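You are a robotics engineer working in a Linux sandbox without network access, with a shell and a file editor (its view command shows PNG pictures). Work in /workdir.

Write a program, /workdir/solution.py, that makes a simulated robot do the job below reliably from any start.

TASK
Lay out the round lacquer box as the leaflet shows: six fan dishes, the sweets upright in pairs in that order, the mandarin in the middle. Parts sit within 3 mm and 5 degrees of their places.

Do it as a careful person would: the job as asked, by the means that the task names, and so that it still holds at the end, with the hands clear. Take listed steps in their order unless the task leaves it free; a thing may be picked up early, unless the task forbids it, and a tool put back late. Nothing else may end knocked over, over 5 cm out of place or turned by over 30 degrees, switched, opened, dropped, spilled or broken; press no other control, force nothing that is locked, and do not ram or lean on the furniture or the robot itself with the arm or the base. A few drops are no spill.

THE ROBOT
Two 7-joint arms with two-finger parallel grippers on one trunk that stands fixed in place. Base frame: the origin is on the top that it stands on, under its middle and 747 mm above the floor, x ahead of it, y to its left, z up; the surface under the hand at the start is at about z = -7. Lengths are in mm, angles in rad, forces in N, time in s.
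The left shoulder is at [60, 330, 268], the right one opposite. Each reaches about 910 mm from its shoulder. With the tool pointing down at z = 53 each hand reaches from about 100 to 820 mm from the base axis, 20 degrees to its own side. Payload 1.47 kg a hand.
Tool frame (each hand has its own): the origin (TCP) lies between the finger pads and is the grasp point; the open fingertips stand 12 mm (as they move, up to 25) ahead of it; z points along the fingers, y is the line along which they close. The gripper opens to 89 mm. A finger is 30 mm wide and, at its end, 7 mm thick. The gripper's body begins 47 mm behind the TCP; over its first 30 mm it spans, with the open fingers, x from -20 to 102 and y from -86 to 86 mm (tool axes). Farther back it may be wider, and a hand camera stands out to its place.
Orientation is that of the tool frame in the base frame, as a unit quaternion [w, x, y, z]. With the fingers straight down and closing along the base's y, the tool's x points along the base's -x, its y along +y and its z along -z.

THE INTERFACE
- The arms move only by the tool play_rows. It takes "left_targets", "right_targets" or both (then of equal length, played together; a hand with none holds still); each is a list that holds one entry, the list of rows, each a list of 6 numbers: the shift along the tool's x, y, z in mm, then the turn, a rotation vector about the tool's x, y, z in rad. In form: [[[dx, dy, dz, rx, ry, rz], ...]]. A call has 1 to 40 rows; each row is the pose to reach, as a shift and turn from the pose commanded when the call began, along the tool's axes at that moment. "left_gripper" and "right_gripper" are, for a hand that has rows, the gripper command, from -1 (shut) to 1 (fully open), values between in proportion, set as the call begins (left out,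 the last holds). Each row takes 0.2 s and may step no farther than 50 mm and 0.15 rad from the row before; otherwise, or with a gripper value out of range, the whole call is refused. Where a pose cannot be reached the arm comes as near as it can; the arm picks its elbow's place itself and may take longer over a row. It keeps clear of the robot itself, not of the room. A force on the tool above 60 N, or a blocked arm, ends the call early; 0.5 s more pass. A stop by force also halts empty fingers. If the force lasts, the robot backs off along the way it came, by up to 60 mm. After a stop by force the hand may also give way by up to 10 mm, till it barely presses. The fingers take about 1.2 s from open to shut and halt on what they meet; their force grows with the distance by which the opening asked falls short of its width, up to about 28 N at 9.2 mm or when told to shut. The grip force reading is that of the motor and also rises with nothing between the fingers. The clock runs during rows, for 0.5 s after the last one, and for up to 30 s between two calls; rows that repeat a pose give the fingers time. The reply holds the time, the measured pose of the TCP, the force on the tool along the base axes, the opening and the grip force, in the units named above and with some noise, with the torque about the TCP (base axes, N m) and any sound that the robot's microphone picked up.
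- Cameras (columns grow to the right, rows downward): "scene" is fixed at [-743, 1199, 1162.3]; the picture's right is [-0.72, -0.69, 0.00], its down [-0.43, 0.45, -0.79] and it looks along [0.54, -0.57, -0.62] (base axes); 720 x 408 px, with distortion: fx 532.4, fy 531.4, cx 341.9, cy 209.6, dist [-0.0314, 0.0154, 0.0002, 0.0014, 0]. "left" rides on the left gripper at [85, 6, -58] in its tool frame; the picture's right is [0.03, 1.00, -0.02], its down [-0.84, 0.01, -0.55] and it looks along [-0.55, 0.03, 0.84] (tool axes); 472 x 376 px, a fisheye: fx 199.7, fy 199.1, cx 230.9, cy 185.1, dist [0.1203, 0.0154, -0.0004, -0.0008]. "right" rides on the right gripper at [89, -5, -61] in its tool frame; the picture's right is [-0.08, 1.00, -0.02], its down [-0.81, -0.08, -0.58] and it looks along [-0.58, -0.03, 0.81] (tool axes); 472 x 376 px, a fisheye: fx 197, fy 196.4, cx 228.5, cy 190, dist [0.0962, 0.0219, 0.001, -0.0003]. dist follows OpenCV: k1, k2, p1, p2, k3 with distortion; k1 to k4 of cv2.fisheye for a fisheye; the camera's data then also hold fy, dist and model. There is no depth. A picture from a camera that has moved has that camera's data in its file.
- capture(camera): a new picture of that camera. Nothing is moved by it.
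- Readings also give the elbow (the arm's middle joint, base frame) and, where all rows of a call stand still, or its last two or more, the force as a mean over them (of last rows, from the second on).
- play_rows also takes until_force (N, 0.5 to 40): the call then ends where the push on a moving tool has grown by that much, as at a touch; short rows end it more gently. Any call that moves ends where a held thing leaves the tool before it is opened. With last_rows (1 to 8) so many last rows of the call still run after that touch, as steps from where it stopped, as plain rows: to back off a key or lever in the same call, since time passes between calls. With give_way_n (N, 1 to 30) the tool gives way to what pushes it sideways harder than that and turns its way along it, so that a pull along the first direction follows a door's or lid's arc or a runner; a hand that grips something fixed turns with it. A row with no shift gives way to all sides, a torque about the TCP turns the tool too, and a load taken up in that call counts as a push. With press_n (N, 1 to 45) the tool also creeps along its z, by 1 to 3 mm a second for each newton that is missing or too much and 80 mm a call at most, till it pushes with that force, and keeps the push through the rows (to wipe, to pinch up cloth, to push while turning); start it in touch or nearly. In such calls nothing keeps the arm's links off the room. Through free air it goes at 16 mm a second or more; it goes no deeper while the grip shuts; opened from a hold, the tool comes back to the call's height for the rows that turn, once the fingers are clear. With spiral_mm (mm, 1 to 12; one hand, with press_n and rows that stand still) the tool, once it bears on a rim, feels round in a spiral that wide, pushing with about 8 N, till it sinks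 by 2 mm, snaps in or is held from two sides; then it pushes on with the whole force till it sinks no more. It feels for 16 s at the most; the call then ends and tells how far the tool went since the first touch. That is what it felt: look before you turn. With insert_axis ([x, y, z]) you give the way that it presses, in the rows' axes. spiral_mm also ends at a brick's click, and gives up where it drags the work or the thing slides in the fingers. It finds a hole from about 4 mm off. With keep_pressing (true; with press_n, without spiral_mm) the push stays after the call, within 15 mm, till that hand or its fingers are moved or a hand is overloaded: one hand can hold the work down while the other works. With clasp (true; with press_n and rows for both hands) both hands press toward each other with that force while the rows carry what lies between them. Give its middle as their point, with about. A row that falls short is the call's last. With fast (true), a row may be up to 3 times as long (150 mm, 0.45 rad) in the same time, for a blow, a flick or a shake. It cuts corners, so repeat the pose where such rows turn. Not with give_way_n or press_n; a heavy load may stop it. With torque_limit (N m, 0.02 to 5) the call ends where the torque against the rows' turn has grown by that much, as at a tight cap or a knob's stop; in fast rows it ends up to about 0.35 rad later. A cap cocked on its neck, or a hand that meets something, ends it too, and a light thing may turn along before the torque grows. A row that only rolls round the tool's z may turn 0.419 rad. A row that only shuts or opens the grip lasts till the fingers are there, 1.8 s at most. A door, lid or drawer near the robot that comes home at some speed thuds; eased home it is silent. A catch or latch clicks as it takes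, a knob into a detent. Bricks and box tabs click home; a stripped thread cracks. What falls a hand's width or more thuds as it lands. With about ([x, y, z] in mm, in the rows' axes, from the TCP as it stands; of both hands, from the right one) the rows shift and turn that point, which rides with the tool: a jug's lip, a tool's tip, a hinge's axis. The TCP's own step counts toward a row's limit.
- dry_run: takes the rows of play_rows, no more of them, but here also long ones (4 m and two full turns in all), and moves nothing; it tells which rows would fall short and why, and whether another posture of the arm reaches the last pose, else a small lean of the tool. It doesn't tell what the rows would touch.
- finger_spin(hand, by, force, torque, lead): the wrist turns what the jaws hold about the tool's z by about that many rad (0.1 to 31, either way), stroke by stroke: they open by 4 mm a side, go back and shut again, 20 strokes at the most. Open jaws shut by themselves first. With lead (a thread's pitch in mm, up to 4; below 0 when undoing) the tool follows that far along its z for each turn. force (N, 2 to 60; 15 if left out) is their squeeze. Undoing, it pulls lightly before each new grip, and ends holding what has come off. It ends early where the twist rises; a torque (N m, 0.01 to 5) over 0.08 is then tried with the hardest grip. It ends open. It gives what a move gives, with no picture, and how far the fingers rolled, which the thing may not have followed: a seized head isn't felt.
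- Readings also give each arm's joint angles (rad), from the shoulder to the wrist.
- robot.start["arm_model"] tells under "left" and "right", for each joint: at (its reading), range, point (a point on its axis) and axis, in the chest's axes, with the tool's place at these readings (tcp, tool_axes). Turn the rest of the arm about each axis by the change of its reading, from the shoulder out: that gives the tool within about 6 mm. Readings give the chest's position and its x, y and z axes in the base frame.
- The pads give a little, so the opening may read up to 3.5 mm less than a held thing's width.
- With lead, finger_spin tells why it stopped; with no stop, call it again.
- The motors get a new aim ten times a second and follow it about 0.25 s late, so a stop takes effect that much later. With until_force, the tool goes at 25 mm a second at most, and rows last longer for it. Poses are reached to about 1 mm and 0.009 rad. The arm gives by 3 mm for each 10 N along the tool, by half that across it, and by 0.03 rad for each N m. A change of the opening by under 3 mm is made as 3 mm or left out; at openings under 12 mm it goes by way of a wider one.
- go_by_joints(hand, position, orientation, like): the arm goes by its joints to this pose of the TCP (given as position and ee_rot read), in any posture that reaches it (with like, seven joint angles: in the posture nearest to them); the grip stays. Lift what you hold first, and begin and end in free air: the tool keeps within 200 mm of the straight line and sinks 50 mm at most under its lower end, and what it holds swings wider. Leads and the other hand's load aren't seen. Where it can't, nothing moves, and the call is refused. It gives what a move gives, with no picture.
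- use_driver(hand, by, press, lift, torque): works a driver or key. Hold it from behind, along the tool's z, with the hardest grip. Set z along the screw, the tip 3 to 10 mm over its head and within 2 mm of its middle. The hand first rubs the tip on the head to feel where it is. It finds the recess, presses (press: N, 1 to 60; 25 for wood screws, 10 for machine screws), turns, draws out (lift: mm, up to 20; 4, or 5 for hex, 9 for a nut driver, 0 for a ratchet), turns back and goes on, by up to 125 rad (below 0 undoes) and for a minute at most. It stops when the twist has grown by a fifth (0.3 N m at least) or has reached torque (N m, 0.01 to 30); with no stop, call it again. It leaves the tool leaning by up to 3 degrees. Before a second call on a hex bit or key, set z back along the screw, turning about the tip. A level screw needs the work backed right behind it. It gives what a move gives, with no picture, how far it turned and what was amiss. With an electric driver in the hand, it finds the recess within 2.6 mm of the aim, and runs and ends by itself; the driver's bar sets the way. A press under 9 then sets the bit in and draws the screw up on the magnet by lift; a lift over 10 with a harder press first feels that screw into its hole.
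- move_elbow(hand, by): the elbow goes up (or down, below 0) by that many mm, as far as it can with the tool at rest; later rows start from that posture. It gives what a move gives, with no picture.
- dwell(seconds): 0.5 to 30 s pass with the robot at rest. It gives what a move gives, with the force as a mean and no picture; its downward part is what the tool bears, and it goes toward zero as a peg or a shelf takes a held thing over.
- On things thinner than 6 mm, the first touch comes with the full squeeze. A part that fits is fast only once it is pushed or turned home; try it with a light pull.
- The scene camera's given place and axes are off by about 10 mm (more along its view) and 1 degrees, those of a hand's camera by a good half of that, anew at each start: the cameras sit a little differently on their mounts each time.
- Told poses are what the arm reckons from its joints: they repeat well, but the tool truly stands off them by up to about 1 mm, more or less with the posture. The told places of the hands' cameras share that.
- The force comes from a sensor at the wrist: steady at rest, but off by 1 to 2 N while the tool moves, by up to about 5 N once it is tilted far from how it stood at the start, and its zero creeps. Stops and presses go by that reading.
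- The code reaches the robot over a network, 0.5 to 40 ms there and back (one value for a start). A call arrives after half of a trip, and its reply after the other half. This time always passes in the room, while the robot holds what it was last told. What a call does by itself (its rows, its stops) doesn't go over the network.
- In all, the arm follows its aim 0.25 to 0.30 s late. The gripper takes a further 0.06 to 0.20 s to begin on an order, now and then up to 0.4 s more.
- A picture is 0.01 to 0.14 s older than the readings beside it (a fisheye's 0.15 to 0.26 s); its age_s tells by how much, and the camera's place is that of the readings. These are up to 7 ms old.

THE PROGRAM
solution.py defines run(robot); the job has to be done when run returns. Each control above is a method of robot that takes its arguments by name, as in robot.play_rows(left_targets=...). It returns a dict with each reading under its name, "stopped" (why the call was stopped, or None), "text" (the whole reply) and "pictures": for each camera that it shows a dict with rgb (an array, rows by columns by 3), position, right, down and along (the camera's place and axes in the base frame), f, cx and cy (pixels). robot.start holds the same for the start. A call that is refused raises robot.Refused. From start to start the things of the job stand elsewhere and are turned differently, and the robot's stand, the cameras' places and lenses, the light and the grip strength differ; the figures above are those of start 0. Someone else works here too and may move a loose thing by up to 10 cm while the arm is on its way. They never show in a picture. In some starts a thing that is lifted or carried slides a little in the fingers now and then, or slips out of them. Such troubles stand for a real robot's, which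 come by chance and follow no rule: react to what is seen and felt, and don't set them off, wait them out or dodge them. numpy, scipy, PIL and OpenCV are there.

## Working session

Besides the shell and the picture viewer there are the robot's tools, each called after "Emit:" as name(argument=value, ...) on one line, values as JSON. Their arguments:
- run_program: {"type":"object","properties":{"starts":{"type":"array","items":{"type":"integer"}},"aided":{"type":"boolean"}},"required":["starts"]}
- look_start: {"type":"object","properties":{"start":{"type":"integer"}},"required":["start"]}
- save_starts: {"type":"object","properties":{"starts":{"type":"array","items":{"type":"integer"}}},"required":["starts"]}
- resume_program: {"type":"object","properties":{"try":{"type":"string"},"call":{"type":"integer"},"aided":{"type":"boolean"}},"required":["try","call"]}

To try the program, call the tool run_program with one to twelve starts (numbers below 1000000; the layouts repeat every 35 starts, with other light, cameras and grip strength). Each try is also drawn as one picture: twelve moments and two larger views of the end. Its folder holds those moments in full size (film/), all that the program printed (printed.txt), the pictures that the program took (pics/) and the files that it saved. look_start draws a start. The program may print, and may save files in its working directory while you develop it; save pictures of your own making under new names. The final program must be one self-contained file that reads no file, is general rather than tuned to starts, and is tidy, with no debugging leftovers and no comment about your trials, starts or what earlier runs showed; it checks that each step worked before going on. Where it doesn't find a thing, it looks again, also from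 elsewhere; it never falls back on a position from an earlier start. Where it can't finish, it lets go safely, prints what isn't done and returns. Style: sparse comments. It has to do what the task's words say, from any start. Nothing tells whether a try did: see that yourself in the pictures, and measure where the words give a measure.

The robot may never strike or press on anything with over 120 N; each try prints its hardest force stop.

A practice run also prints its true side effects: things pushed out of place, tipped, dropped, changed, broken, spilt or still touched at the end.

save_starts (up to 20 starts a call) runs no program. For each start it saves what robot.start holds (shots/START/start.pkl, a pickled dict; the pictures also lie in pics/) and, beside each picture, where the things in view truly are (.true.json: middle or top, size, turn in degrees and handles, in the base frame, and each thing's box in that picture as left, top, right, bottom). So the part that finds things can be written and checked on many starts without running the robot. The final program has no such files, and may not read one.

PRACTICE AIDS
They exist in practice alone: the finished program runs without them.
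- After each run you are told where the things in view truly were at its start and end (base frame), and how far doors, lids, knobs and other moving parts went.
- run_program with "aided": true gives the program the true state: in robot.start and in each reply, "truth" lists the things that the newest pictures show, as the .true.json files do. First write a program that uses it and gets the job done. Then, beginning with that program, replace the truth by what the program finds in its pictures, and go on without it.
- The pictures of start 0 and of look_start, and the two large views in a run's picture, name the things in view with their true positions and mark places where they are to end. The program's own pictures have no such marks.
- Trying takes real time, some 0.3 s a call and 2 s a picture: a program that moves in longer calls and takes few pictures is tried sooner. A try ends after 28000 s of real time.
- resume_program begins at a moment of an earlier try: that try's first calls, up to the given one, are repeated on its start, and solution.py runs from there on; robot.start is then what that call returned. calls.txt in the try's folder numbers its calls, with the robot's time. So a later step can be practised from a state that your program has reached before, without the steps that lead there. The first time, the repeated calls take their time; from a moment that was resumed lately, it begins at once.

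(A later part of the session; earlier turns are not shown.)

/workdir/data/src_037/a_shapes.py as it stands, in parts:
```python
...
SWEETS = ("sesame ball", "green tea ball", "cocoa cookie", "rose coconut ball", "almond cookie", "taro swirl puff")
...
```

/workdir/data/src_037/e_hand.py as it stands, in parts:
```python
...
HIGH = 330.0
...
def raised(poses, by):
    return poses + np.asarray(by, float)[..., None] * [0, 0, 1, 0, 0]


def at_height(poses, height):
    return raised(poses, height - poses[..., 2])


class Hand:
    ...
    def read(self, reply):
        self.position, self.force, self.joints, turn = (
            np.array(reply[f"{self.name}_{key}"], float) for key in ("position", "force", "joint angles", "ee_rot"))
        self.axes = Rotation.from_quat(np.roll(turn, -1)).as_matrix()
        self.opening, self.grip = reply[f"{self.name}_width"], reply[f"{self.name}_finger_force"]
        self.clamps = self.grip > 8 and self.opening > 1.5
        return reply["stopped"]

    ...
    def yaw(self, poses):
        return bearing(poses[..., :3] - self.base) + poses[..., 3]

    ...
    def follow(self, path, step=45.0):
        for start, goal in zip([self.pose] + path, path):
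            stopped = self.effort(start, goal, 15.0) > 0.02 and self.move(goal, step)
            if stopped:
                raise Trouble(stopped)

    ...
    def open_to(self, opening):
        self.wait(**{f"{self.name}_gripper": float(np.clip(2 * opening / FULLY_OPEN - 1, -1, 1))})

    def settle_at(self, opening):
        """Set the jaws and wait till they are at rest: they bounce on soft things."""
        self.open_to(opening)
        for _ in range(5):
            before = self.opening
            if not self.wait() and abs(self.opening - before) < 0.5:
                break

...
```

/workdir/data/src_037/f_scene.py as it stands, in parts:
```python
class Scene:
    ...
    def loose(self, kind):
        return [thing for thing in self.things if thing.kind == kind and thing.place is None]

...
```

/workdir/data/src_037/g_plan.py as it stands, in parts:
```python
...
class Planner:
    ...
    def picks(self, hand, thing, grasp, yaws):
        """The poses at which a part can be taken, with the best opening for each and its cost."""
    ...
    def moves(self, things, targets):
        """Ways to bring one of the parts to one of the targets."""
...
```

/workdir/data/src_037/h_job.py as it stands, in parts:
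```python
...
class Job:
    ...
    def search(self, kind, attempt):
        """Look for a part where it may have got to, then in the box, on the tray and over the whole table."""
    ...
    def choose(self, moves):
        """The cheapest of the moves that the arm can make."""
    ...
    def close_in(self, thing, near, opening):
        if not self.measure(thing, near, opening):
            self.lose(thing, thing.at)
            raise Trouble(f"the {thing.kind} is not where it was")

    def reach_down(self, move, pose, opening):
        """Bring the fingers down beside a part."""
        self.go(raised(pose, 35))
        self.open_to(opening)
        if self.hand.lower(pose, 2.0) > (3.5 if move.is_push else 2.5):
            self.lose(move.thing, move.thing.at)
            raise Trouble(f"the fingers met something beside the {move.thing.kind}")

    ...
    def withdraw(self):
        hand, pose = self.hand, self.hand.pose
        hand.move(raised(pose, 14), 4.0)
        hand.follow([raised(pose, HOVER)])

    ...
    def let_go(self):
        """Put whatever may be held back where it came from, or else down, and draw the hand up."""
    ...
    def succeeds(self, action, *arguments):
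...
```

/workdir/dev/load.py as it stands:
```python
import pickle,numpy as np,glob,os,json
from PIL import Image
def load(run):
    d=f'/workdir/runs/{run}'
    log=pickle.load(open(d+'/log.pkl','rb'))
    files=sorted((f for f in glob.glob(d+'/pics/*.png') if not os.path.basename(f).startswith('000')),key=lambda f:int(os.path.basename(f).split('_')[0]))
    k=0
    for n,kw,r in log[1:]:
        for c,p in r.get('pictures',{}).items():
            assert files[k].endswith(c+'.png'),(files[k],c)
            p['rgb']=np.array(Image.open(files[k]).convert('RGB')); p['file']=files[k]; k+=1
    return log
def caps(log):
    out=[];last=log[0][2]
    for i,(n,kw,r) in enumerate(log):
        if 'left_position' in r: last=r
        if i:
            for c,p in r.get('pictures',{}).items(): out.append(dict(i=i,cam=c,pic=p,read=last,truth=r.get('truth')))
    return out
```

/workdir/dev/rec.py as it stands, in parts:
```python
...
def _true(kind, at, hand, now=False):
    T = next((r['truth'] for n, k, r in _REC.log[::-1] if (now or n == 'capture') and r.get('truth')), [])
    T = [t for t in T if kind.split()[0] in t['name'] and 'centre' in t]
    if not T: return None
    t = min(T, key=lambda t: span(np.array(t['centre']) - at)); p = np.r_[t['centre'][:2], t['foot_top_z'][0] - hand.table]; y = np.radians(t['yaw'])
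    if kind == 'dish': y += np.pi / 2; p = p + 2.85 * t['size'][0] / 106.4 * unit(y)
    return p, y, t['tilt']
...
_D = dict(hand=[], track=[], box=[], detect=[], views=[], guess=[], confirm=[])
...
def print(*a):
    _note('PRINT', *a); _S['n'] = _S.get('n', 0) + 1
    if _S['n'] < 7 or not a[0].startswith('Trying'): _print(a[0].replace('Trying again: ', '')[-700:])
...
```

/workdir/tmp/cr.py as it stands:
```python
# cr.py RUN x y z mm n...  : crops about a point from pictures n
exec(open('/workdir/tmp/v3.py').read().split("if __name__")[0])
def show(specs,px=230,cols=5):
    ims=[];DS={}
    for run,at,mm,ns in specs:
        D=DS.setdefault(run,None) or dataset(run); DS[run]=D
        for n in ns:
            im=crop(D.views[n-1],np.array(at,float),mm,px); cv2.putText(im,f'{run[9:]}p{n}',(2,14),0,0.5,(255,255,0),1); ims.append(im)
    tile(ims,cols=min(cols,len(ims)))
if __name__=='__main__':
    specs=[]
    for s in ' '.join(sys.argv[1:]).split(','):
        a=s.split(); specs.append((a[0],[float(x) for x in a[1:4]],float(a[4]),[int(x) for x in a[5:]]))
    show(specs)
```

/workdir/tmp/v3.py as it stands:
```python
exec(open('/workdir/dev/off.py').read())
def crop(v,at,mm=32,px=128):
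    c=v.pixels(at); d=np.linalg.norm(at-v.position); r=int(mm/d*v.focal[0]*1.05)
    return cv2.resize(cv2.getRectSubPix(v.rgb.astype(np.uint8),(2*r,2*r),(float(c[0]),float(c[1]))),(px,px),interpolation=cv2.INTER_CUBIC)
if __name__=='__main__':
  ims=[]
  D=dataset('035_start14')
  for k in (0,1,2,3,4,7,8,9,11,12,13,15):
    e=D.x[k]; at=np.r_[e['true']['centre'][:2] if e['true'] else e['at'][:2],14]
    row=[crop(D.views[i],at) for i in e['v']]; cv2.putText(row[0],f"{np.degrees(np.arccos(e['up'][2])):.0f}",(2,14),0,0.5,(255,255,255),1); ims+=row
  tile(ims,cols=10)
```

View /workdir/tmp/b.png

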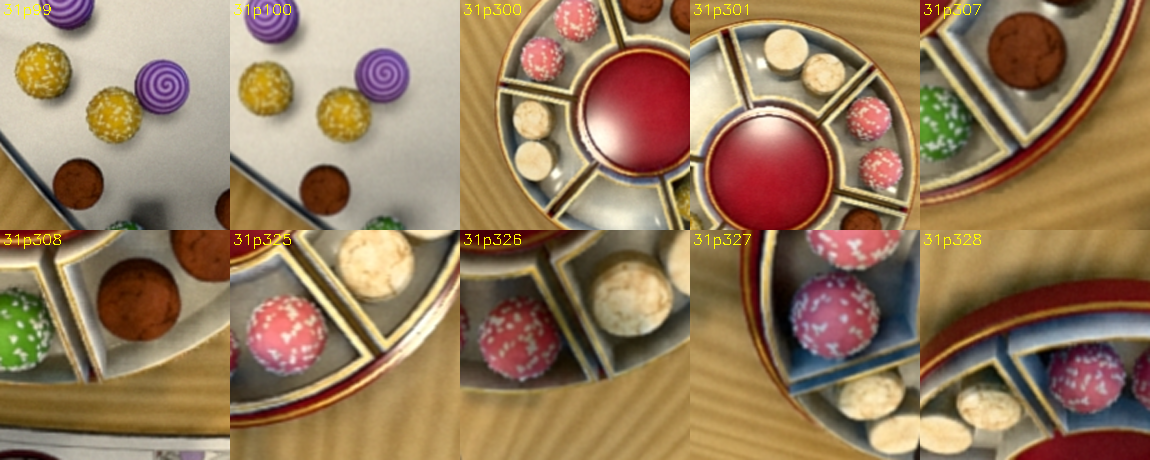

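```bash
cd /workdir && G="SABOTAGE|CONFIRM.*True|ROLL|PRINT|PUSH|PLAN" ./sb 037_start25 600 9900 | grep -v dish | head -48
```

```text
622/p102 PUSH sesam 0.33 [329 -168 48 5.6 0.] (0, -1) [328 -172 48 5.7 0.]
641/p104 PLAN sesam 8.03 [184 -310 37 5.7 0.8] None [355 -398 37 6. 0.8]
666/p106 PLAN sesam 1.07 [337 -387 38 5.8 0.] (0, 1) [351 -146 46 5.9 0.]
690/p109 PUSH sesam 1.17 [365 -141 54 3.4 0.] (0, 1) [368 -144 54 3.4 0.]
706/p111 PLAN green 0.67 [291 -242 38 3.6 0.] (1, -1) [403 -114 45 3.6 0.]
720/p112 SABOTAGE green tea ball way [383 -144 80 3.6 -0.]
753/p119 CONFIRM green True [383 -157 30] None lean103 s0.47 0.65 true (0, ([-0.1, -1.1, -0.]))
754/p119 ROLL green 0.80 [400 -160 58 2.5 -0.5] None [381 -387 33 5.9 1.1]
798/p127 CONFIRM green True [369 -378 6.5] None lean65 s0.57 1.02 true (89, ([-0.1, -0.2, 0.1]))
801/p127 ROLL green 0.40 [364 -374 40 3.5 0.6] None [184 -305 32 5.6 -0.5]
856/p135 CONFIRM green True [175 -320 9.6] None lean103 s0.61 2.48 true (145, ([0.1, 1.7, -3.2]))
862/p135 ROLL green 4.69 [190 -329 37 2.6 -0.5] None [284 -263 33 4.4 1.1]
909/p143 CONFIRM green True [278 -237 8.7] None lean103 s0.61 2.34 true (146, ([-0.6, -0. , -1.3]))
913/p143 ROLL green 1.23 [280 -252 38 4.5 1.1] None [334 -424 32 2.9 -0.5]
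955/p151 CONFIRM green True [320 -413 7.2] None lean103 s0.57 0.66 true (122, ([-1. , 0.9, -0.7]))
956/p151 ROLL green 1.17 [320 -429 36 5.1 1.1] None [344 -409 32 1.8 -0.5]
1001/p159 CONFIRM green True [343 -391 4.1] None lean0 s0.58 1.02 true (122, ([0.9, -0.4, 2.5]))
1002/p159 PLAN green 1.32 [347 -391 39 3.4 0.2] (1, -1) [401 -117 47 3.6 0.2]
1029/p162 PLAN green 1.56 [243 -354 39 0.8 0.2] (1, 1) [414 -92 47 0.7 0.2]
1046/p163 SABOTAGE green tea ball way [268 -342 87 0.8 0.9]
1080/p170 CONFIRM green True [243 -381 7.7] None lean103 s0.62 1.55 true (89, ([-1.4, -0.6, -1.1]))
1081/p170 ROLL green 2.12 [238 -392 39 4.6 0.8] None [358 -383 32 3.8 -0.5]
1126/p178 CONFIRM green True [343 -392 4.1] None lean0 s0.57 0.57 true (0, ([-0.5, -0.2, 1.5]))
1127/p178 PLAN green 1.60 [346 -395 39 2.6 0.2] (1, 1) [414 -92 47 0.7 0.2]
1153/p181 PUSH green 0.08 [446 -91 42 0.9 0.] (1, 1) [451 -92 42 0.9 0.]
1166/p183 PLAN cocoa 1.89 [307 -381 37 3. 0.] (2, 1) [398 -16 46 1.5 0.]
1180/p184 SABOTAGE cocoa cookie box [414 -86 79 1.7 -0.]
1219/p193 CONFIRM cocoa True [399 -93 23] None lean90 s0.55 1.59 true (91, ([-0.1, 0.1, -6.1]))
1223/p193 ROLL cocoa 6.99 [390 -90 59 2.3 0.6] None [385 -390 32 5.9 1.1]
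1339/p218 CONFIRM cocoa True [399 -93 22] None lean90 s0.52 1.43 true (91, ([-0.3, -0. , -4.5]))
1340/p218 PUSH cocoa 8.27 [429 -93 52 4.1 0.] None [438 -93 52 4.2 0.]
1370/p226 CONFIRM cocoa True [399 -93 21] None lean90 s0.53 1.44 true (91, ([-0.6, 0.1, -3.9]))
1374/p226 PUSH cocoa 8.25 [429 -90 52 4.2 0.] None [438 -89 52 4.2 0.]
1403/p234 CONFIRM cocoa True [400 -92 22] None lean90 s0.59 1.60 true (91, ([-1.5, -0.1, -4.7]))
1404/p234 PUSH cocoa 8.23 [430 -87 52 4.3 0.] None [438 -86 52 4.3 0.]
1436/p242 CONFIRM cocoa True [401 -93 22] None lean90 s0.54 1.49 true (91, ([-1.1, 0. , -4.4]))
1437/p242 PUSH cocoa 8.07 [430 -87 52 1.2 0.] None [439 -86 52 1.2 0.]
1467/p250 CONFIRM cocoa True [399 -92 22] None lean77 s0.52 1.49 true (91, ([0.2, -0.3, -4.9]))
1471/p250 PUSH cocoa 8.07 [429 -87 53 1.2 0.] None [438 -86 53 1.2 0.]
1501/p258 CONFIRM cocoa True [401 -92 22] None lean90 s0.49 1.49 true (91, ([-1.2, -0.3, -4.6]))
1502/p258 PUSH cocoa 8.07 [430 -87 52 1.2 0.] None [439 -86 52 1.2 0.]
1534/p266 CONFIRM cocoa True [402 -92 21] None lean90 s0.48 1.50 true (91, ([-1.1, -0.4, -4.3]))
1535/p266 PUSH cocoa 8.07 [431 -87 52 1.2 0.] None [440 -85 52 1.2 0.]
1565/p274 CONFIRM cocoa True [402 -92 22] None lean90 s0.53 1.48 true (91, ([-1.1, -1. , -4.8]))
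1566/p274 PUSH cocoa 8.23 [431 -86 53 4.3 0.] None [440 -85 53 4.3 0.]
1597/p282 CONFIRM cocoa True [402 -92 22] None lean90 s0.55 1.60 true (91, ([-1.3, -0.5, -4.7]))
1598/p282 PUSH cocoa 8.23 [431 -87 52 4.3 0.] None [440 -85 52 4.3 0.]
1628/p290 CONFIRM cocoa True [402 -92 21] None lean90 s0.55 1.61 true (91, ([-0.7, 0.2, -3.6]))
```

```bash
cd /workdir && G="green.*(box|way|target)|CONFIRM gr.*True|ROLL gr|PRINT|PUSH gr|PLAN gr" ./sb 037_start14 300 9900 | grep -v dish | head -24; echo; G="STOP" ./sb 037_start8 | head
```

```text
722/p129 PLAN green 0.93 [345 -214 39 3.4 0.] (1, -1) [387 -74 46 3.5 0.]
732/p130 PRINT stop9 the held thing left the tool; the commanded pose is now the measured one
760/p137 CONFIRM green True [340 -220 4.2] None lean0 s0.66 0.50 true (0, ([0.4, 0.4, 1.6]))
761/p137 PLAN green 1.13 [287 -205 39 1.3 0.] (1, 1) [396 -55 46 0.5 0.]
795/p141 PRINT the green tea ball has not arrived
822/p148 CONFIRM green True [285 -197 4.2] None lean0 s0.54 0.46 true (0, ([-0.8, -1.4, 1.6]))
823/p148 PLAN green 1.42 [285 -193 40 4.2 0.2] (1, -1) [387 -77 48 3.5 0.2]
854/p152 PRINT the green tea ball has not arrived
877/p159 CONFIRM green True [285 -197 4.2] None lean0 s0.56 1.00 true (0, ([-0.1, -1.4, 1.6]))
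878/p159 PLAN green 1.27 [284 -201 40 0.9 0.2] (1, 1) [399 -51 48 0.5 0.2]
902/p162 PUSH green 0.32 [427 -57 43 0.6 0.] (1, 1) [432 -59 43 0.6 0.]
915/p164 PUSH green 0.24 [429 -58 43 0.6 0.] (1, 1) [432 -59 43 0.6 0.]
927/p166 PLAN green 1.83 [343 -212 39 0.9 0.] (1, -1) [388 -74 47 0.4 0.]
943/p167 SABOTAGE green tea ball box [383 -109 87 0.5 0.9]
1040/p193 CONFIRM green True [387 -146 4.3] None lean77 s0.63 1.66 true (89, ([1.4, -2.3, -1.5]))
1041/p193 ROLL green 2.40 [396 -158 40 1.8 -0.2] None [378 -230 36 0.7 1.1]
1084/p201 CONFIRM green True [367 -250 4.2] None lean0 s0.64 0.65 true (0, ([0. , -0.2, 1.6]))
1088/p201 PLAN green 1.93 [370 -251 40 4. 0.2] (1, -1) [386 -77 47 5. 0.2]
1115/p204 PUSH green 0.17 [407 -100 42 4.9 0.] (1, -1) [411 -103 42 4.9 0.]
1889/p335 PRINT the almond cookie has not arrived
2355/p420 PUSH green 0.93 [416 -22 45 4.8 0.2] (1, 1) [419 -19 45 4.8 0.2]
2455/p452 PUSH green 0.93 [417 -21 45 4.7 0.2] (1, 1) [420 -19 45 4.7 0.2]

2425/p484 STOP the arm fell short [0.6 0.4 0.]
3439/p672 STOP stop5 the force on the tool passed its limit at 60 N (the readings are from after the stop); the commanded pos
```

```bash
cd /workdir && W=110 ./nt 037_start14 722 945 | grep -E "grip|held|PLAN|PRINT|STOP|track green" | head -60; cat tmp/s1.py; grep -i -E "broken|side" runs/037_start14/printed.txt | head
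```

```text
722/p129 PLAN green right 0.93 [345.9 -214.8 39.1 3.4 0.] (1, -1) [387.6 -74. 46.7 3.5 0.] [8. 0. -34.9] 44.02
726/p130 track green True 0.88 0.82 0.34 E[-0.4 1.3 1.1]
726/p130 track green True 0.94 0.55 0.39 E[0.4 -0.5 1.1]
730/p130 grip 28.02 28.40 0.50
732/p130 STOP stop9 the held thing left the tool; the commanded pose is now the measured one [-0.4 0.4 -0.2]
732/p130 PRINT Trying again: stop9 the held thing left the tool; the commanded pose is now the measured one
737/p130 grip 31.40 31.20 0.10
745/p132 track green True 0.90 0.83 0.28 E[-0.5 1.4 1.1]
761/p137 PLAN green right 1.13 [287.5 -205.3 39.1 1.3 0.] (1, 1) [396.2 -55.3 46.7 0.5 0.] [8. 0. -34.9] 44.02
767/p138 track green True 0.78 0.83 0.35 E[-0.7 -0.3 1.1]
767/p138 track green True 0.79 0.47 0.39 E[-0.7 1.1 1.1]
772/p138 grip 28.02 28.40 0.10
776/p139 held False
787/p139 grip 31.12 31.60 0.10
792/p140 track green False 0.70 0.05 
795/p141 track green False 0.62 0.03 
795/p141 PRINT Trying again: the green tea ball has not arrived
807/p143 track green True 0.97 0.52 0.28 E[-0.4 -0.8 1.1]
823/p148 PLAN green right 1.42 [285.8 -193.7 40.3 4.2 0.2] (1, -1) [387. -77.7 48. 3.5 0.2] [3.9 0. -36.1] 44.
828/p149 track green True 0.81 1.35 0.34 E[-0.6 -0.5 1.1]
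828/p149 track green True 0.71 0.98 0.28 E[-0.3 0.9 1.1]
832/p149 grip 27.02 27.20 0.10
836/p150 held False
846/p150 grip 31.12 31.20 0.00
851/p151 track green False 0.60 0.01 
854/p152 track green False 0.66 0.02 
854/p152 PRINT Trying again: the green tea ball has not arrived
862/p154 track green True 0.92 0.64 0.30 E[-0.3 -0.4 1.1]
878/p159 PLAN green right 1.27 [284.6 -201.4 40.3 0.9 0.2] (1, 1) [399.1 -51.8 48.2 0.5 0.2] [3.9 0. -36.1] 44
883/p160 track green True 0.78 1.03 0.35 E[-0.1 -0.3 1.1]
883/p160 track green True 0.75 0.50 0.25 E[-0.5 0.8 1.1]
887/p160 grip 26.02 26.50 0.60
891/p161 held (array([-0.7, -0.7, -0.4]), 0)
896/p161 grip 31.12 31.20 0.00
901/p162 track green True 0.76 1.13 0.25 E[-0.6 1.5 0.4]
906/p163 track green True 0.86 1.07 0.26 E[-0.5 1.2 0.3]
914/p164 track green True 0.83 1.12 0.24 E[-0.5 1.5 0.4]
918/p165 track green True 0.74 1.14 0.25 E[-1.6 1.3 0.9]
926/p166 track green True 0.90 1.20 0.23 E[-0.8 1.5 0.1]
927/p166 PLAN green right 1.83 [343. -212.5 39.1 0.9 0.] (1, -1) [388.9 -74.1 47.1 0.4 0.] [-8. 0. -34.9] 44.0
931/p167 track green True 0.90 0.56 0.41 E[-0.4 -0.5 1.1]
935/p167 grip 28.02 28.00 0.20
941/p167 grip 40.02 40.00 0.00
943/p167 grip 28.02 28.00 0.10
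943/p167 PRINT Trying again: sab gr
import sys,pickle,re,numpy as np,glob,os
for run in sys.argv[1:]:
    run='runs/'+run
    L=pickle.load(open(f'{run}/log.pkl','rb')); N=open(f'{run}/notes.txt').read().splitlines()
    P=[(int(re.match(r'\d+',l)[0]),l.split()[2],l.split()[3]) for l in N if re.search(' PLAN ',l)]+[(len(L),'','')]
    print(run)
    for (a,kind,h),(b,_,_) in zip(P,P[1:]):
        if kind=='dish': continue
        G=[int(re.match(r'\d+',l)[0]) for l in N if ' grip ' in l]; G=[g for g in G if a<g<b]
        if len(G)<2: continue
        print(' ',kind,' '.join(f"{L[i][2][h+'_width']:.1f}/{L[i][2][h+'_finger_force']:.1f}"+('!' if 'left the tool' in (L[i][2].get('stopped') or '') else '')+('S' if 'sound' in L[i][2]['text'] else '') for i in range(G[0],min(G[1],G[0]+9)) if L[i][0]=='play_rows'))
```

```bash
cd /workdir && cat > tmp/u1.py <<'E'
exec(open('/workdir/dev/off.py').read())
L=pickle.load(open('runs/037_start14/log.pkl','rb')); last=None
for i,(n,k,r) in enumerate(L[:1100]):
    T=[(t['centre'],t['size'],t['tilt']) for t in r.get('truth') or [] if 'green' in t['name'] and 'centre' in t]
    if T and n in('capture','start') and T!=last: print(i,T); last=T
print([t for t in L[0][2]['truth'] if 'green' in t['name']])
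E
python tmp/u1.py | cut -c1-220 | head -20; python tmp/s1.py 037_start14 | head -12; python tmp/cr.py 037_start14 310 -210 10 60 130 138 , 037_start14 285 -197 10 30 144 145 146
```

```text
0 [([286.0, -199.0, 15.0], [30.0, 30.0, 27.0], 0), ([340.0, -220.0, 15.0], [30.0, 30.0, 27.0], 0)]
742 [([286.0, -199.0, 15.0], [30.0, 30.0, 27.0], 0), ([341.0, -220.0, 15.0], [30.0, 30.0, 27.0], 0)]
775 [([285.0, -199.0, 15.0], [30.0, 30.0, 27.0], 0), ([341.0, -220.0, 15.0], [30.0, 30.0, 27.0], 0)]
890 [([400.0, -49.0, 57.0], [30.0, 30.0, 27.0], 0), ([341.0, -220.0, 15.0], [30.0, 30.0, 27.0], 0)]
901 [([400.0, -48.0, 23.0], [30.0, 30.0, 27.0], 0), ([341.0, -220.0, 15.0], [30.0, 30.0, 27.0], 0)]
914 [([402.0, -49.0, 23.0], [30.0, 30.0, 27.0], 0), ([341.0, -220.0, 15.0], [30.0, 30.0, 27.0], 0)]
958 [([402.0, -49.0, 23.0], [30.0, 30.0, 27.0], 0), ([389.0, -149.0, 12.0], [30.0, 30.0, 27.0], 89)]
1066 [([402.0, -49.0, 23.0], [30.0, 30.0, 27.0], 0), ([367.0, -251.0, 15.0], [30.0, 30.0, 27.0], 0)]
[{'name': 'green tea ball', 'centre': [286.0, -199.0, 15.0], 'size': [30.0, 30.0, 27.0], 'yaw': 167.0, 'tilt': 0, 'foot_top_z': [1.0, 29.0]}, {'name': 'green tea ball', 'centre': [340.0, -220.0, 15.0], 'size': [30.0, 30.
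runs/037_start14
  sesam 28.0/0.0 28.0/0.0 28.0/0.4 28.0/0.3 28.0/0.6 28.0/0.1 28.0/0.6 28.0/0.8
  sesam 28.0/0.3 28.0/0.9 28.0/0.0 28.0/0.6 28.0/0.8 28.0/1.0 28.0/0.8 28.0/0.9
  green 28.4/0.5 28.4/0.5 28.4/0.6! 28.4/0.9 28.4/0.3 28.4/0.9 31.2/0.1
  green 28.4/0.1 28.4/0.0 28.4/0.1 28.4/0.2 28.4/0.1 28.4/0.0 28.4/0.0 28.4/0.2
  green 27.2/0.1 27.2/0.1 27.2/0.0 27.2/0.0 27.2/0.2 27.2/0.4 27.2/0.0 27.2/0.0
  green 26.5/0.6 26.5/0.2 26.5/0.1 26.5/0.9 26.5/0.4 26.5/0.7 26.5/0.4 31.2/0.0
  green 28.0/0.2 28.0/0.1 28.0/0.9 28.0/0.0 40.0/0.0
  green 28.0/0.5 28.0/0.4 28.0/0.3 28.0/0.6 28.0/0.7 28.0/0.6 28.0/0.2 28.0/0.2
  cocoa 30.4/0.3 30.4/0.8 30.4/0.2 30.4/0.5 30.4/0.6 42.4/0.1
  cocoa 30.4/0.7 30.4/0.8 30.4/0.5 30.4/0.4 30.4/0.5 27.2/14.5 28.8/6.3! 30.4/0.3
  cocoa 30.0/0.8 30.0/0.3 30.0/0.2 30.0/0.5 30.0/0.8 30.0/0.4 30.0/1.0 30.0/0.8
```

View /workdir/tmp/b.png

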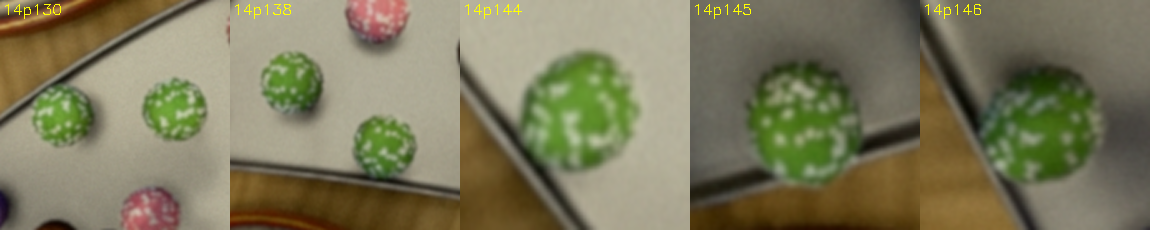

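```bash
cd /workdir && cat > tmp/u2.py <<'E'
import sys,pickle,numpy as np
L=pickle.load(open(f'runs/{sys.argv[1]}/log.pkl','rb'))
for i in range(int(sys.argv[2]),int(sys.argv[3])):
    n,k,r=L[i]
    if n!='play_rows': continue
    h='left' if 'left_targets' in k else 'right'; g=k.get(h+'_gripper')
    print(i,len(k[h+'_targets'][0]),'' if g is None else f'cmd{(g+1)*44.35:.1f}',r[h+'_width'],r[h+'_finger_force'],r[h+'_force'],r[h+'_position'],r['clock'],(r['stopped'] or '')[:60],'SOUND '+r['text'].split('sound')[1][:50] if 'sound' in r['text'] else '')
E
python tmp/u2.py 037_start14 727 733; python tmp/u2.py 037_start14 768 774;  python tmp/u2.py 037_start14 829 834; python tmp/u2.py 037_start14 884 889; W=110 ./nt 037_start14 0 725 | grep -E "track green|SABO" | head -20; python tmp/cr.py 037_start14 286 -199 13 26 130 131 132 138 142 , 037_start14 340 -220 13 26 130 131 132 138 142
```

```text
727 8  44.0 0.0 [-0.4, 0.3, 0.2] [346.5, -215.4, 71.7] 1145.0  
728 21  44.0 0.1 [-0.3, 0.2, 0.0] [347.0, -215.6, 37.1] 1149.8  
729 2 cmd28.0 28.4 1.2 [-0.5, 0.1, 0.4] [347.0, -215.7, 37.2] 1151.1  
730 2  28.4 0.5 [-0.4, 0.2, 0.4] [347.0, -215.6, 37.2] 1152.1  
731 5  28.4 0.5 [-0.4, 0.4, -0.2] [347.1, -215.5, 80.3] 1153.7  
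732 9  28.4 0.6 [-0.4, 0.4, -0.2] [387.7, -73.8, 80.0] 1155.8 stopped in row 9 (right hand): the held thing left the tool; 
768 6  44.4 0.1 [-0.6, 0.3, 0.1] [287.0, -205.4, 71.1] 1212.4  
769 21  44.4 0.0 [-0.5, 0.5, 0.1] [287.3, -206.0, 37.0] 1217.5  
770 2 cmd28.0 31.6 0.0 [-0.6, 0.5, 0.0] [287.3, -206.1, 37.2] 1219.3 stopped in row 2 (right hand): the held thing left the tool; 
771 2  28.4 0.2 [-0.5, 0.4, 0.1] [287.4, -206.0, 37.4] 1221.0  
772 2  28.4 0.1 [-0.5, 0.5, 0.1] [287.4, -206.0, 37.4] 1222.0  
773 5  28.4 0.0 [-0.5, 0.4, -0.1] [286.9, -205.5, 80.4] 1223.5  
829 5  44.0 0.1 [-0.5, 0.5, -0.2] [284.3, -194.2, 72.8] 1300.9  
830 21  44.0 0.1 [-0.6, 0.4, 0.0] [285.1, -194.4, 38.1] 1305.7  
831 2 cmd27.0 27.2 0.0 [-0.6, 0.6, 0.0] [285.1, -194.4, 38.1] 1307.0  
832 2  27.2 0.1 [-0.6, 0.5, 0.1] [285.1, -194.4, 38.1] 1308.0  
833 5  27.2 0.1 [-0.5, 0.7, -0.1] [284.6, -194.3, 80.8] 1309.5  
884 5  44.0 0.0 [-0.2, 0.8, 0.3] [283.6, -201.7, 72.8] 1373.2  
885 21  44.0 0.1 [-0.3, 0.7, 0.3] [283.3, -202.0, 38.1] 1377.9  
886 2 cmd26.0 26.5 0.2 [-0.5, 0.8, 0.7] [283.3, -202.0, 38.2] 1379.5  
887 2  26.5 0.6 [-0.5, 0.7, 0.7] [283.3, -202.0, 38.2] 1380.4  
888 5  26.5 0.2 [-0.4, 0.7, 0.1] [283.3, -201.6, 80.5] 1382.0  
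97/p23 SABOTAGE dish way [368. 67.2 81.7 1.7 -0.]
334/p66 SABOTAGE dish way [483.4 128.1 81.1 1.6 0.]
406/p77 SABOTAGE dish box [428. -40.7 81.2 1.9 -0.]
598/p111 SABOTAGE dish way [431. 181.8 81. 3.4 0.]
659/p122 track green True 1.00 0.45 0.43 E[-0.4 0.3 1.1]
```

View /workdir/tmp/b.png

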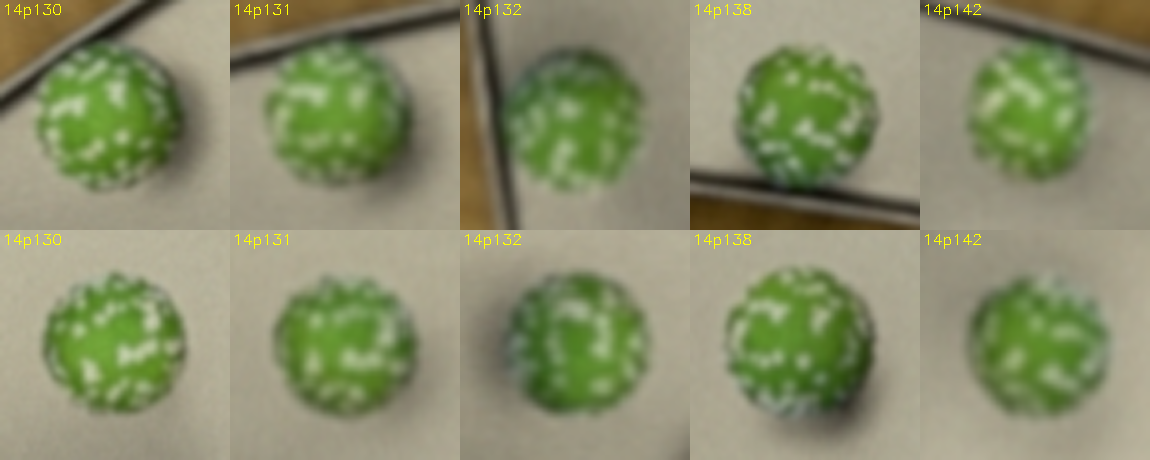

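```bash
cd /workdir && cat > tmp/u3.py <<'E'
import sys,pickle,re,numpy as np,glob,os,collections
rows=[]
for run in sorted(glob.glob('runs/0[23]*')):
    if int(run[5:8])<24 or not os.path.exists(run+'/notes.txt'): continue
    L=pickle.load(open(f'{run}/log.pkl','rb')); N=[l for l in open(f'{run}/notes.txt').read().splitlines() if re.match(r'\d+/p',l)]
    P=[(int(re.match(r'\d+',l)[0]),l.split()[2],l.split()[3],l.split()[1]) for l in N if re.search(' (PLAN|PUSH|ROLL|TURN) ',l)]+[(len(L),'','','')]
    for (a,kind,h,w),(b,*_) in zip(P,P[1:]):
        if kind in('dish','manda') or w!='PLAN': continue
        G=[g for g in (int(re.match(r'\d+',l)[0]) for l in N if ' grip ' in l) if a<g<b]
        if len(G)<2: continue
        c=max(i for i in range(a,G[0]+1) if h+'_gripper' in L[i][1]); cmd=(L[c][1][h+'_gripper']+1)*44.35
        e=min(i for i in range(c+1,G[1]+1) if h+'_gripper' in L[i][1])
        seq=[(L[i][2][h+'_width'],L[i][2][h+'_finger_force'],'left the tool' in (L[i][2].get('stopped') or ''),i<=G[0]) for i in range(c,e) if L[i][0]=='play_rows']
        msg=[l.split('PRINT')[1][14:70] for l in N if 'PRINT' in l and a<int(re.match(r'\d+',l)[0])<=b]
        rows.append((run[5:],c,kind,cmd,L[c-1][2].get(h+'_width'),seq,msg))
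pickle.dump(rows,open('tmp/grips.pkl','wb'))
print(len(rows),collections.Counter(r[2] for r in rows))
for r in rows:
    run,c,kind,cmd,w0,seq,msg=r
    if any(abs(s[0]-cmd)>1.2 or s[1]>4 or s[2] for s in seq) or any('arrived' in m for m in msg):
        print(run[:3]+run[9:],c,kind[:3],f'{w0-cmd:.0f}',' '.join(f"{s[0]-cmd:.1f}/{s[1]:.0f}"+'!'*s[2]+','*s[3] if abs(s[0]-cmd)>0.6 or s[1]>2 or s[2] else '.' for s in seq),[m[-14:] for m in msg[:1]])
E
python tmp/u3.py > tmp/o.txt; wc -l tmp/o.txt; head -1 tmp/o.txt; grep -E "arriv" tmp/o.txt | cut -c1-130; tail -n +2 tmp/o.txt | grep -v arriv | tail -50 | cut -c1-100
```

```text
207 tmp/o.txt
517 Counter({'green': 93, 'cocoa': 91, 'sesam': 87, 'almon': 86, 'rose': 85, 'taro': 75})
0244 296 ses 16 -4.2/0, -0.2/0!, . . . . . . . . ['as not arrived']
02510 366 gre 17 . 0.5/0!, . . . . . . . . ['as not arrived']
02515 762 alm 16 0.6/1, 0.6/1, . . . . . . . ['as not arrived']
0255 478 coc 16 0.1/0!, . . . . . . . . . ['as not arrived']
03215 777 ros 17 4.4/0, . . . . . . . . . ['as not arrived']
03229 598 ros 17 0.5/0!, . . . . . . . ['as not arrived']
03230 515 gre 16 -0.3/0!, . . . . . . . . ['as not arrived']
0366 113 coc 15 . . . . . . . . . ['as not arrived']
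03714 770 gre 16 3.6/0!, . . . . . . . . . . . . . . ['as not arrived']
03714 831 gre 17 . . . . . . . . . . . . . ['as not arrived']
03714 1865 alm 16 0.4/0!, . . . . . . . . . . . . . ['as not arrived']
0378 2550 ros 16 0.4/0!, . . . . . . . . . . . . . ['as not arrived']
03427 468 coc 18 1.4/2, 1.1/2, 1.1/1 1.1/2 1.1/2 1.1/1 1.4/2 1.1/2 1.1/2 []
03427 511 ros 18 1.4/2, 1.0/2, 1.0/2 1.0/2 1.0/2 1.0/2 1.0/2 1.0/2 1.0/2 []
03427 551 ros 18 1.4/2, 1.4/2, 1.4/2 1.4/3 1.4/2 1.4/3 1.4/3 1.4/2 1.4/2 []
03427 591 alm 18 1.1/1, 1.1/2, 1.1/2 1.1/1 1.1/2 1.1/1 1.1/2 -0.3/11 1.7/3! []
03427 665 tar 18 1.4/3, 1.4/3, 1.4/3 1.4/3 1.4/2 1.4/3 1.4/2 1.4/2 1.4/2 []
03431 240 ses 18 . . . . . . 0.1/1! . . []
03431 266 ses 18 . . . . . . 0.1/2! . . []
03431 332 gre 18 . . . . . . 0.1/0! . . []
03431 439 coc 18 . . . . 0.1/0! . . . ['hing left the ']
0346 450 coc 18 5.5/1!, . . . . . . . . . . . []
0346 496 coc 19 1.2/4!, . . . . . . . . . . . []
0346 575 ros 12 5.4/2!, . . . . . . . . []
0346 713 tar 18 -4.6/14, -0.1/1!, . . . . . . . . []
0348 497 coc 18 9.8/1, 1.8/5!, . . . . . . . . . []
0348 587 ros 19 0.9/1, 0.9/1, 0.9/1 0.9/2 0.9/1 0.9/1 0.9/1 2.8/0 0.6/1 []
0348 677 alm 18 5.6/0, 1.1/4!, . . . . . . . . . []
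0348 774 tar 12 2.8/0, -0.1/0!, . . . . . 0.6/0 0.6/0 . []
03514 340 ses 16 . . . . . . 0.1/1! . []
03514 402 gre 16 . . . . . 0.5/1! . []
03514 574 ros 16 . . . . . . . 0.1/1! . []
03522 344 ses 16 5.2/1!, . . . . . . []
03527 998 alm 16 0.4/1!, . . . . . []
03527 1096 tar 16 1.1/0!, . . . . . . []
03618 421 alm 16 0.8/0!, 0.8/1, 0.8/1 0.8/1 0.8/1 0.8/1 0.8/1 0.8/1 0.8/0 0.8/1 0.8/1 0.8/1 0.8/1 []
03714 729 gre 16 . . . 0.4/1! . . . ['hing left the ']
03714 1386 coc 16 . . . . . . -2.8/14 -1.2/6! . []
03714 1467 ros 16 0.4/0!, . . . . [' sab ro']
03714 1620 ros 16 -0.0/0!, . . . . . . . . . . []
03714 1661 alm 16 -0.0/0!, . . . [' sab al']
03714 1812 alm 16 -1.2/1, -1.2/1, -1.2/1 -1.2/0 -1.2/1 -1.2/1 -1.2/0 -1.2/1 -1.2/1 []
03720 834 ses 16 0.0/0!, . . . . . . . . []
03720 1140 gre 16 . . . 0.0/2! . . . . ['thing left the']
03720 1183 gre 16 6.2/0!, . . . . . . . . . []
03720 1475 alm 17 0.5/0!, . . . . . . . []
03725 604 ses 16 1.5/1!, 0.7/1, 0.7/2, 0.7/1 0.7/2 0.7/1 0.7/1 0.7/0 0.7/1 0.7/1 []
03725 649 ses 10 -3.5/16, 1.5/1!, . . . . . . . . []
03727 906 ses 16 2.4/0!, . . . . . . . . . []
03727 1131 coc 16 0.1/0!, . . . . . 0.8/1 . . []
03727 1357 ros 16 . . . . . . -2.0/14 0.4/0! 1.1/0 []
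03727 1530 ros 16 1.4/4!, . . . . . . . . . []
03727 1669 tar 16 0.4/0!, . . . . [' sab ta']
03727 1871 tar 16 1.4/1!, . . . . . . . . []
03731 677 ses 16 0.2/1!, . . . . . . . []
03731 1297 gre 17 -0.1/1!, . . . . . . . . []
03731 1422 ros 16 0.5/1!, . . . [' sab ro']
03731 1732 alm 16 0.5/2!, . . . . . . . . []
0378 603 gre 16 0.4/0!, . . . . [' sab gr']
0378 1750 coc 17 -1.3/1, -1.3/2, -1.3/1 -1.3/1 -1.3/0 -1.3/2 -1.3/2 -1.3/2 -1.3/2 []
0378 2644 alm 16 8.9/0, 1.6/1!, . . . . . . . . . []
0378 2722 tar 16 . . . . . . . . . 0.4/2! . . []
```

```bash
cd /workdir && wc -c tmp/e[0-9]*.py | head -20; grep -l "open_to\|settle_at" tmp/e[0-9]*.py; python - <<'E'
import pickle,numpy as np,collections
R=pickle.load(open('tmp/grips.pkl','rb'))
C=collections.defaultdict(list)
for run,c,kind,cmd,w0,seq,msg in R:
    b=any((abs(s[0]-cmd)>1.8 or s[1]>4 or s[2]) and s[3] for s in seq); late=any((s[1]>6) and not s[3] for s in seq)
    C[round((w0-cmd)/3)*3].append((b,late)); C[kind].append((b,late)); C['s'+run[9:]].append((b,late))
print({k:(len(v),int(100*np.mean(v,0)[0]),int(100*np.mean(v,0)[1])) for k,v in C.items()})
E
```

```text
  144 tmp/e1.py
 1904 tmp/e10.py
  249 tmp/e11.py
 1259 tmp/e12.py
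 1286 tmp/e13.py
 5888 tmp/e14.py
 2197 tmp/e15.py
 1268 tmp/e16.py
 1260 tmp/e2.py
 1586 tmp/e3.py
 1877 tmp/e4.py
 2591 tmp/e5.py
 2889 tmp/e6.py
 2145 tmp/e7.py
  575 tmp/e8.py
 2532 tmp/e9.py
29650 total
tmp/e10.py
tmp/e12.py
tmp/e13.py
tmp/e14.py
tmp/e16.py
tmp/e2.py
tmp/e3.py
tmp/e4.py
tmp/e5.py
tmp/e6.py
tmp/e7.py
tmp/e9.py
{15: (289, 24, 1), 'sesam': (87, 26, 0), 's0': (24, 29, 0), 'green': (93, 24, 1), 'cocoa': (91, 18, 3), 'rose': (85, 32, 4), 'almon': (86, 24, 1), 18: (205, 23, 2), 'taro': (75, 21, 2), 's1': (23, 21, 0), 's4': (13, 38, 0), 's7': (24, 37, 8), 9: (5, 20, 0), 6: (1, 0, 0), 's10': (13, 7, 0), 's13': (12, 50, 0), 's15': (27, 33, 3), 's3': (12, 25, 0), 's30': (23, 39, 0), 's33': (12, 8, 0), 12: (7, 42, 0), 's5': (13, 38, 0), 's11': (14, 21, 0), 's23': (10, 30, 0), 's24': (12, 25, 0), 's29': (13, 30, 0), 21: (4, 100, 50), -6: (6, 0, 0), 's14': (39, 20, 2), 's17': (14, 21, 0), 's18': (14, 28, 0), 's20': (31, 22, 0), 's21': (12, 16, 8), 's22': (17, 5, 17), 's25': (26, 19, 0), 's26': (14, 28, 7), 's27': (38, 18, 5), 's31': (22, 18, 0), 's6': (15, 26, 0), 's8': (30, 20, 0)}
```

```bash
cd /workdir && cat tmp/e12.py; cat tmp/e13.py | head -20; cat mk
```

```text
def _lay(self):
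    for hand in self.hands: hand.follow([at_height(hand.pose, HIGH), hand.rest])
    self.prepare(0)
    S = self.scene; hand = self.hands[0]; self.use(hand); s = S.box.scale
    def ty():
        t = _true('lacquer', S.box.at, hand); return t[0], round(np.degrees(t[1]), 1), t[2]
    for tip in (1.0, 3.5):
        self.find_box(S.box.at); self.use(hand)
        tilt = -0.04 if span(S.box.at - hand.base) < 215 else 0.0
        pose = np.r_[S.box.at[:2], BOX_FLOOR * s + tip + tip_ahead(52), 2.5, tilt]
        self.go(raised(pose, 60)); self.open_to(52)
        hand.lower(pose, 2.0)
        out = []
        for o in (56, 60, 64, 68, 72, 76, 80, 88.7):
            hand.settle_at(o); out.append(f'{o}:{hand.opening}/{_REC.log[-1][2][hand.name + "_finger_force"]}/{hand.force[2]}')
        hand.look(); _p2(f'tip {tip} s {s:.3f} ' + ' '.join(out) + f' {ty()}')
        hand.follow([pose + [0, 0, 0, 0.4, 0]]); hand.look(); _p2(f' turned {ty()} {hand.opening} {_REC.log[-2][2][hand.name + "_torque"]}')
        hand.follow([pose]); hand.look(); _p2(f' back {ty()}')
        hand.settle_at(54); hand.follow([raised(pose, 60)], 15.0)
Job.lay_out = _lay
def _score(): return ''
_p2 = print
def print(*a): a[0].startswith('Not done') or _p2(*a)
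def _lay(self):
    for hand in self.hands: hand.follow([at_height(hand.pose, HIGH), hand.rest])
    self.prepare(0)
    S = self.scene; k0 = int(S.box.at[0] / 10) % 6; sq = [3, 3.7, 4.5, 5.5, 7, 12]
    for i, kind in enumerate(SWEETS):
        q = sq[(i + k0) % 6]; out = []
        for t in S.loose(kind):
            try:
                m = self.choose([m for m in self.planner.moves([t], [replace(t)])])
                m = replace(m, grasp=replace(m.grasp, tight=m.grasp.width - q, width=m.grasp.width - q / 2)); n = len(_REC.log)
                while not self.take(m): pass
                h = self.hand; h.follow([raised(h.pose, 20)], 30.0); h.follow([raised(h.pose, -20)], 10.0)
                j = max(j for j in range(n, len(_REC.log)) if h.name + '_gripper' in _REC.log[j][1])
                out.append(' '.join(f"{m.grasp.width + q / 2 - r[h.name + '_width']:.1f}/{r[h.name + '_finger_force']}" for _, _, r in _REC.log[j:]))
                h.settle_at(m.grasp.width + 12); self.holding = None; self.withdraw(); self.measure(t, h.pose, h.opening)
            except Trouble as e: out.append(str(e)); self.let_go()
        _p2(f'{kind} {q}: ' + ' | '.join(out))
Job.lay_out = _lay
def _score(): return ''
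_p2 = print
#!/bin/bash
cd /workdir; if [ "$1" = final ]; then cat src/*.py > solution.py; else cat src/*.py dev/rec.py $1 > solution.py; fi; python -c "import solution" && wc -l solution.py
```

```bash
cd /workdir && cat > tmp/e17.py <<'E'
def _lay(self):
    for hand in self.hands: hand.follow([at_height(hand.pose, HIGH), hand.rest])
    any(self.succeeds(self.prepare, a) for a in range(3))
    S = self.scene; k0 = int(S.box.at[0] / 10); _D['x'] = X = []
    PR = [(None, 2.0), (1.5, 2.0), (4.0, 2.0), (None, 1.2), (2.1, 1.2), (0.6, 2.7)]
    for i, t in enumerate([t for kind in SWEETS for t in S.loose(kind)]):
        pre, q = PR[(i + i // 6 + k0) % 6]
        try:
            m = self.choose([m for m in self.planner.moves([t], [replace(t)]) if m.grasp.tilt < 0.3 and m.opening > m.grasp.width + 7])
            h = self.hand; self.close_in(t, m.pick, m.opening)
            (pick,), (opening,), _ = self.planner.picks(h, t, m.grasp, np.array([h.yaw(m.pick)]))
            self.reach_down(m, pick, opening); w = m.grasp.width
            for rep in range(9):
                n = len(_REC.log)
                if pre is not None: h.open_to(w + pre)
                h.settle_at(w - q)
                a = _true(t.kind, t.at, h, True)
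                h.follow([raised(pick, 25)], 30.0)
                b = _true(t.kind, t.at, h, True); up = h.position[2] - h.table - pick[2]
                h.follow([raised(pick, 0.7)], 15.0)
                seq = [(round(r[h.name + '_width'] - w, 1), r[h.name + '_finger_force'], 'left the' in (r['stopped'] or '')) for _, _, r in _REC.log[n:]]
                X.append(dict(kind=t.kind, i=i, rep=rep, pre=pre, q=q, seq=seq, rise=a and b and b[0][2] - a[0][2] - up))
                h.open_to(opening)
                if any(s[2] or s[1] > 5 for s in seq) and rep >= 2: break
            self.withdraw()
        except Trouble as e: X.append(dict(kind=t.kind, i=i, err=str(e))); h.open_to(50); self.let_go()
Job.lay_out = _lay
def _score(): return ''
_p2 = print
def print(*a): a[0].startswith('Not done') or _p2(*a)
E
./mk tmp/e17.py
```

```text
2251 solution.py
```

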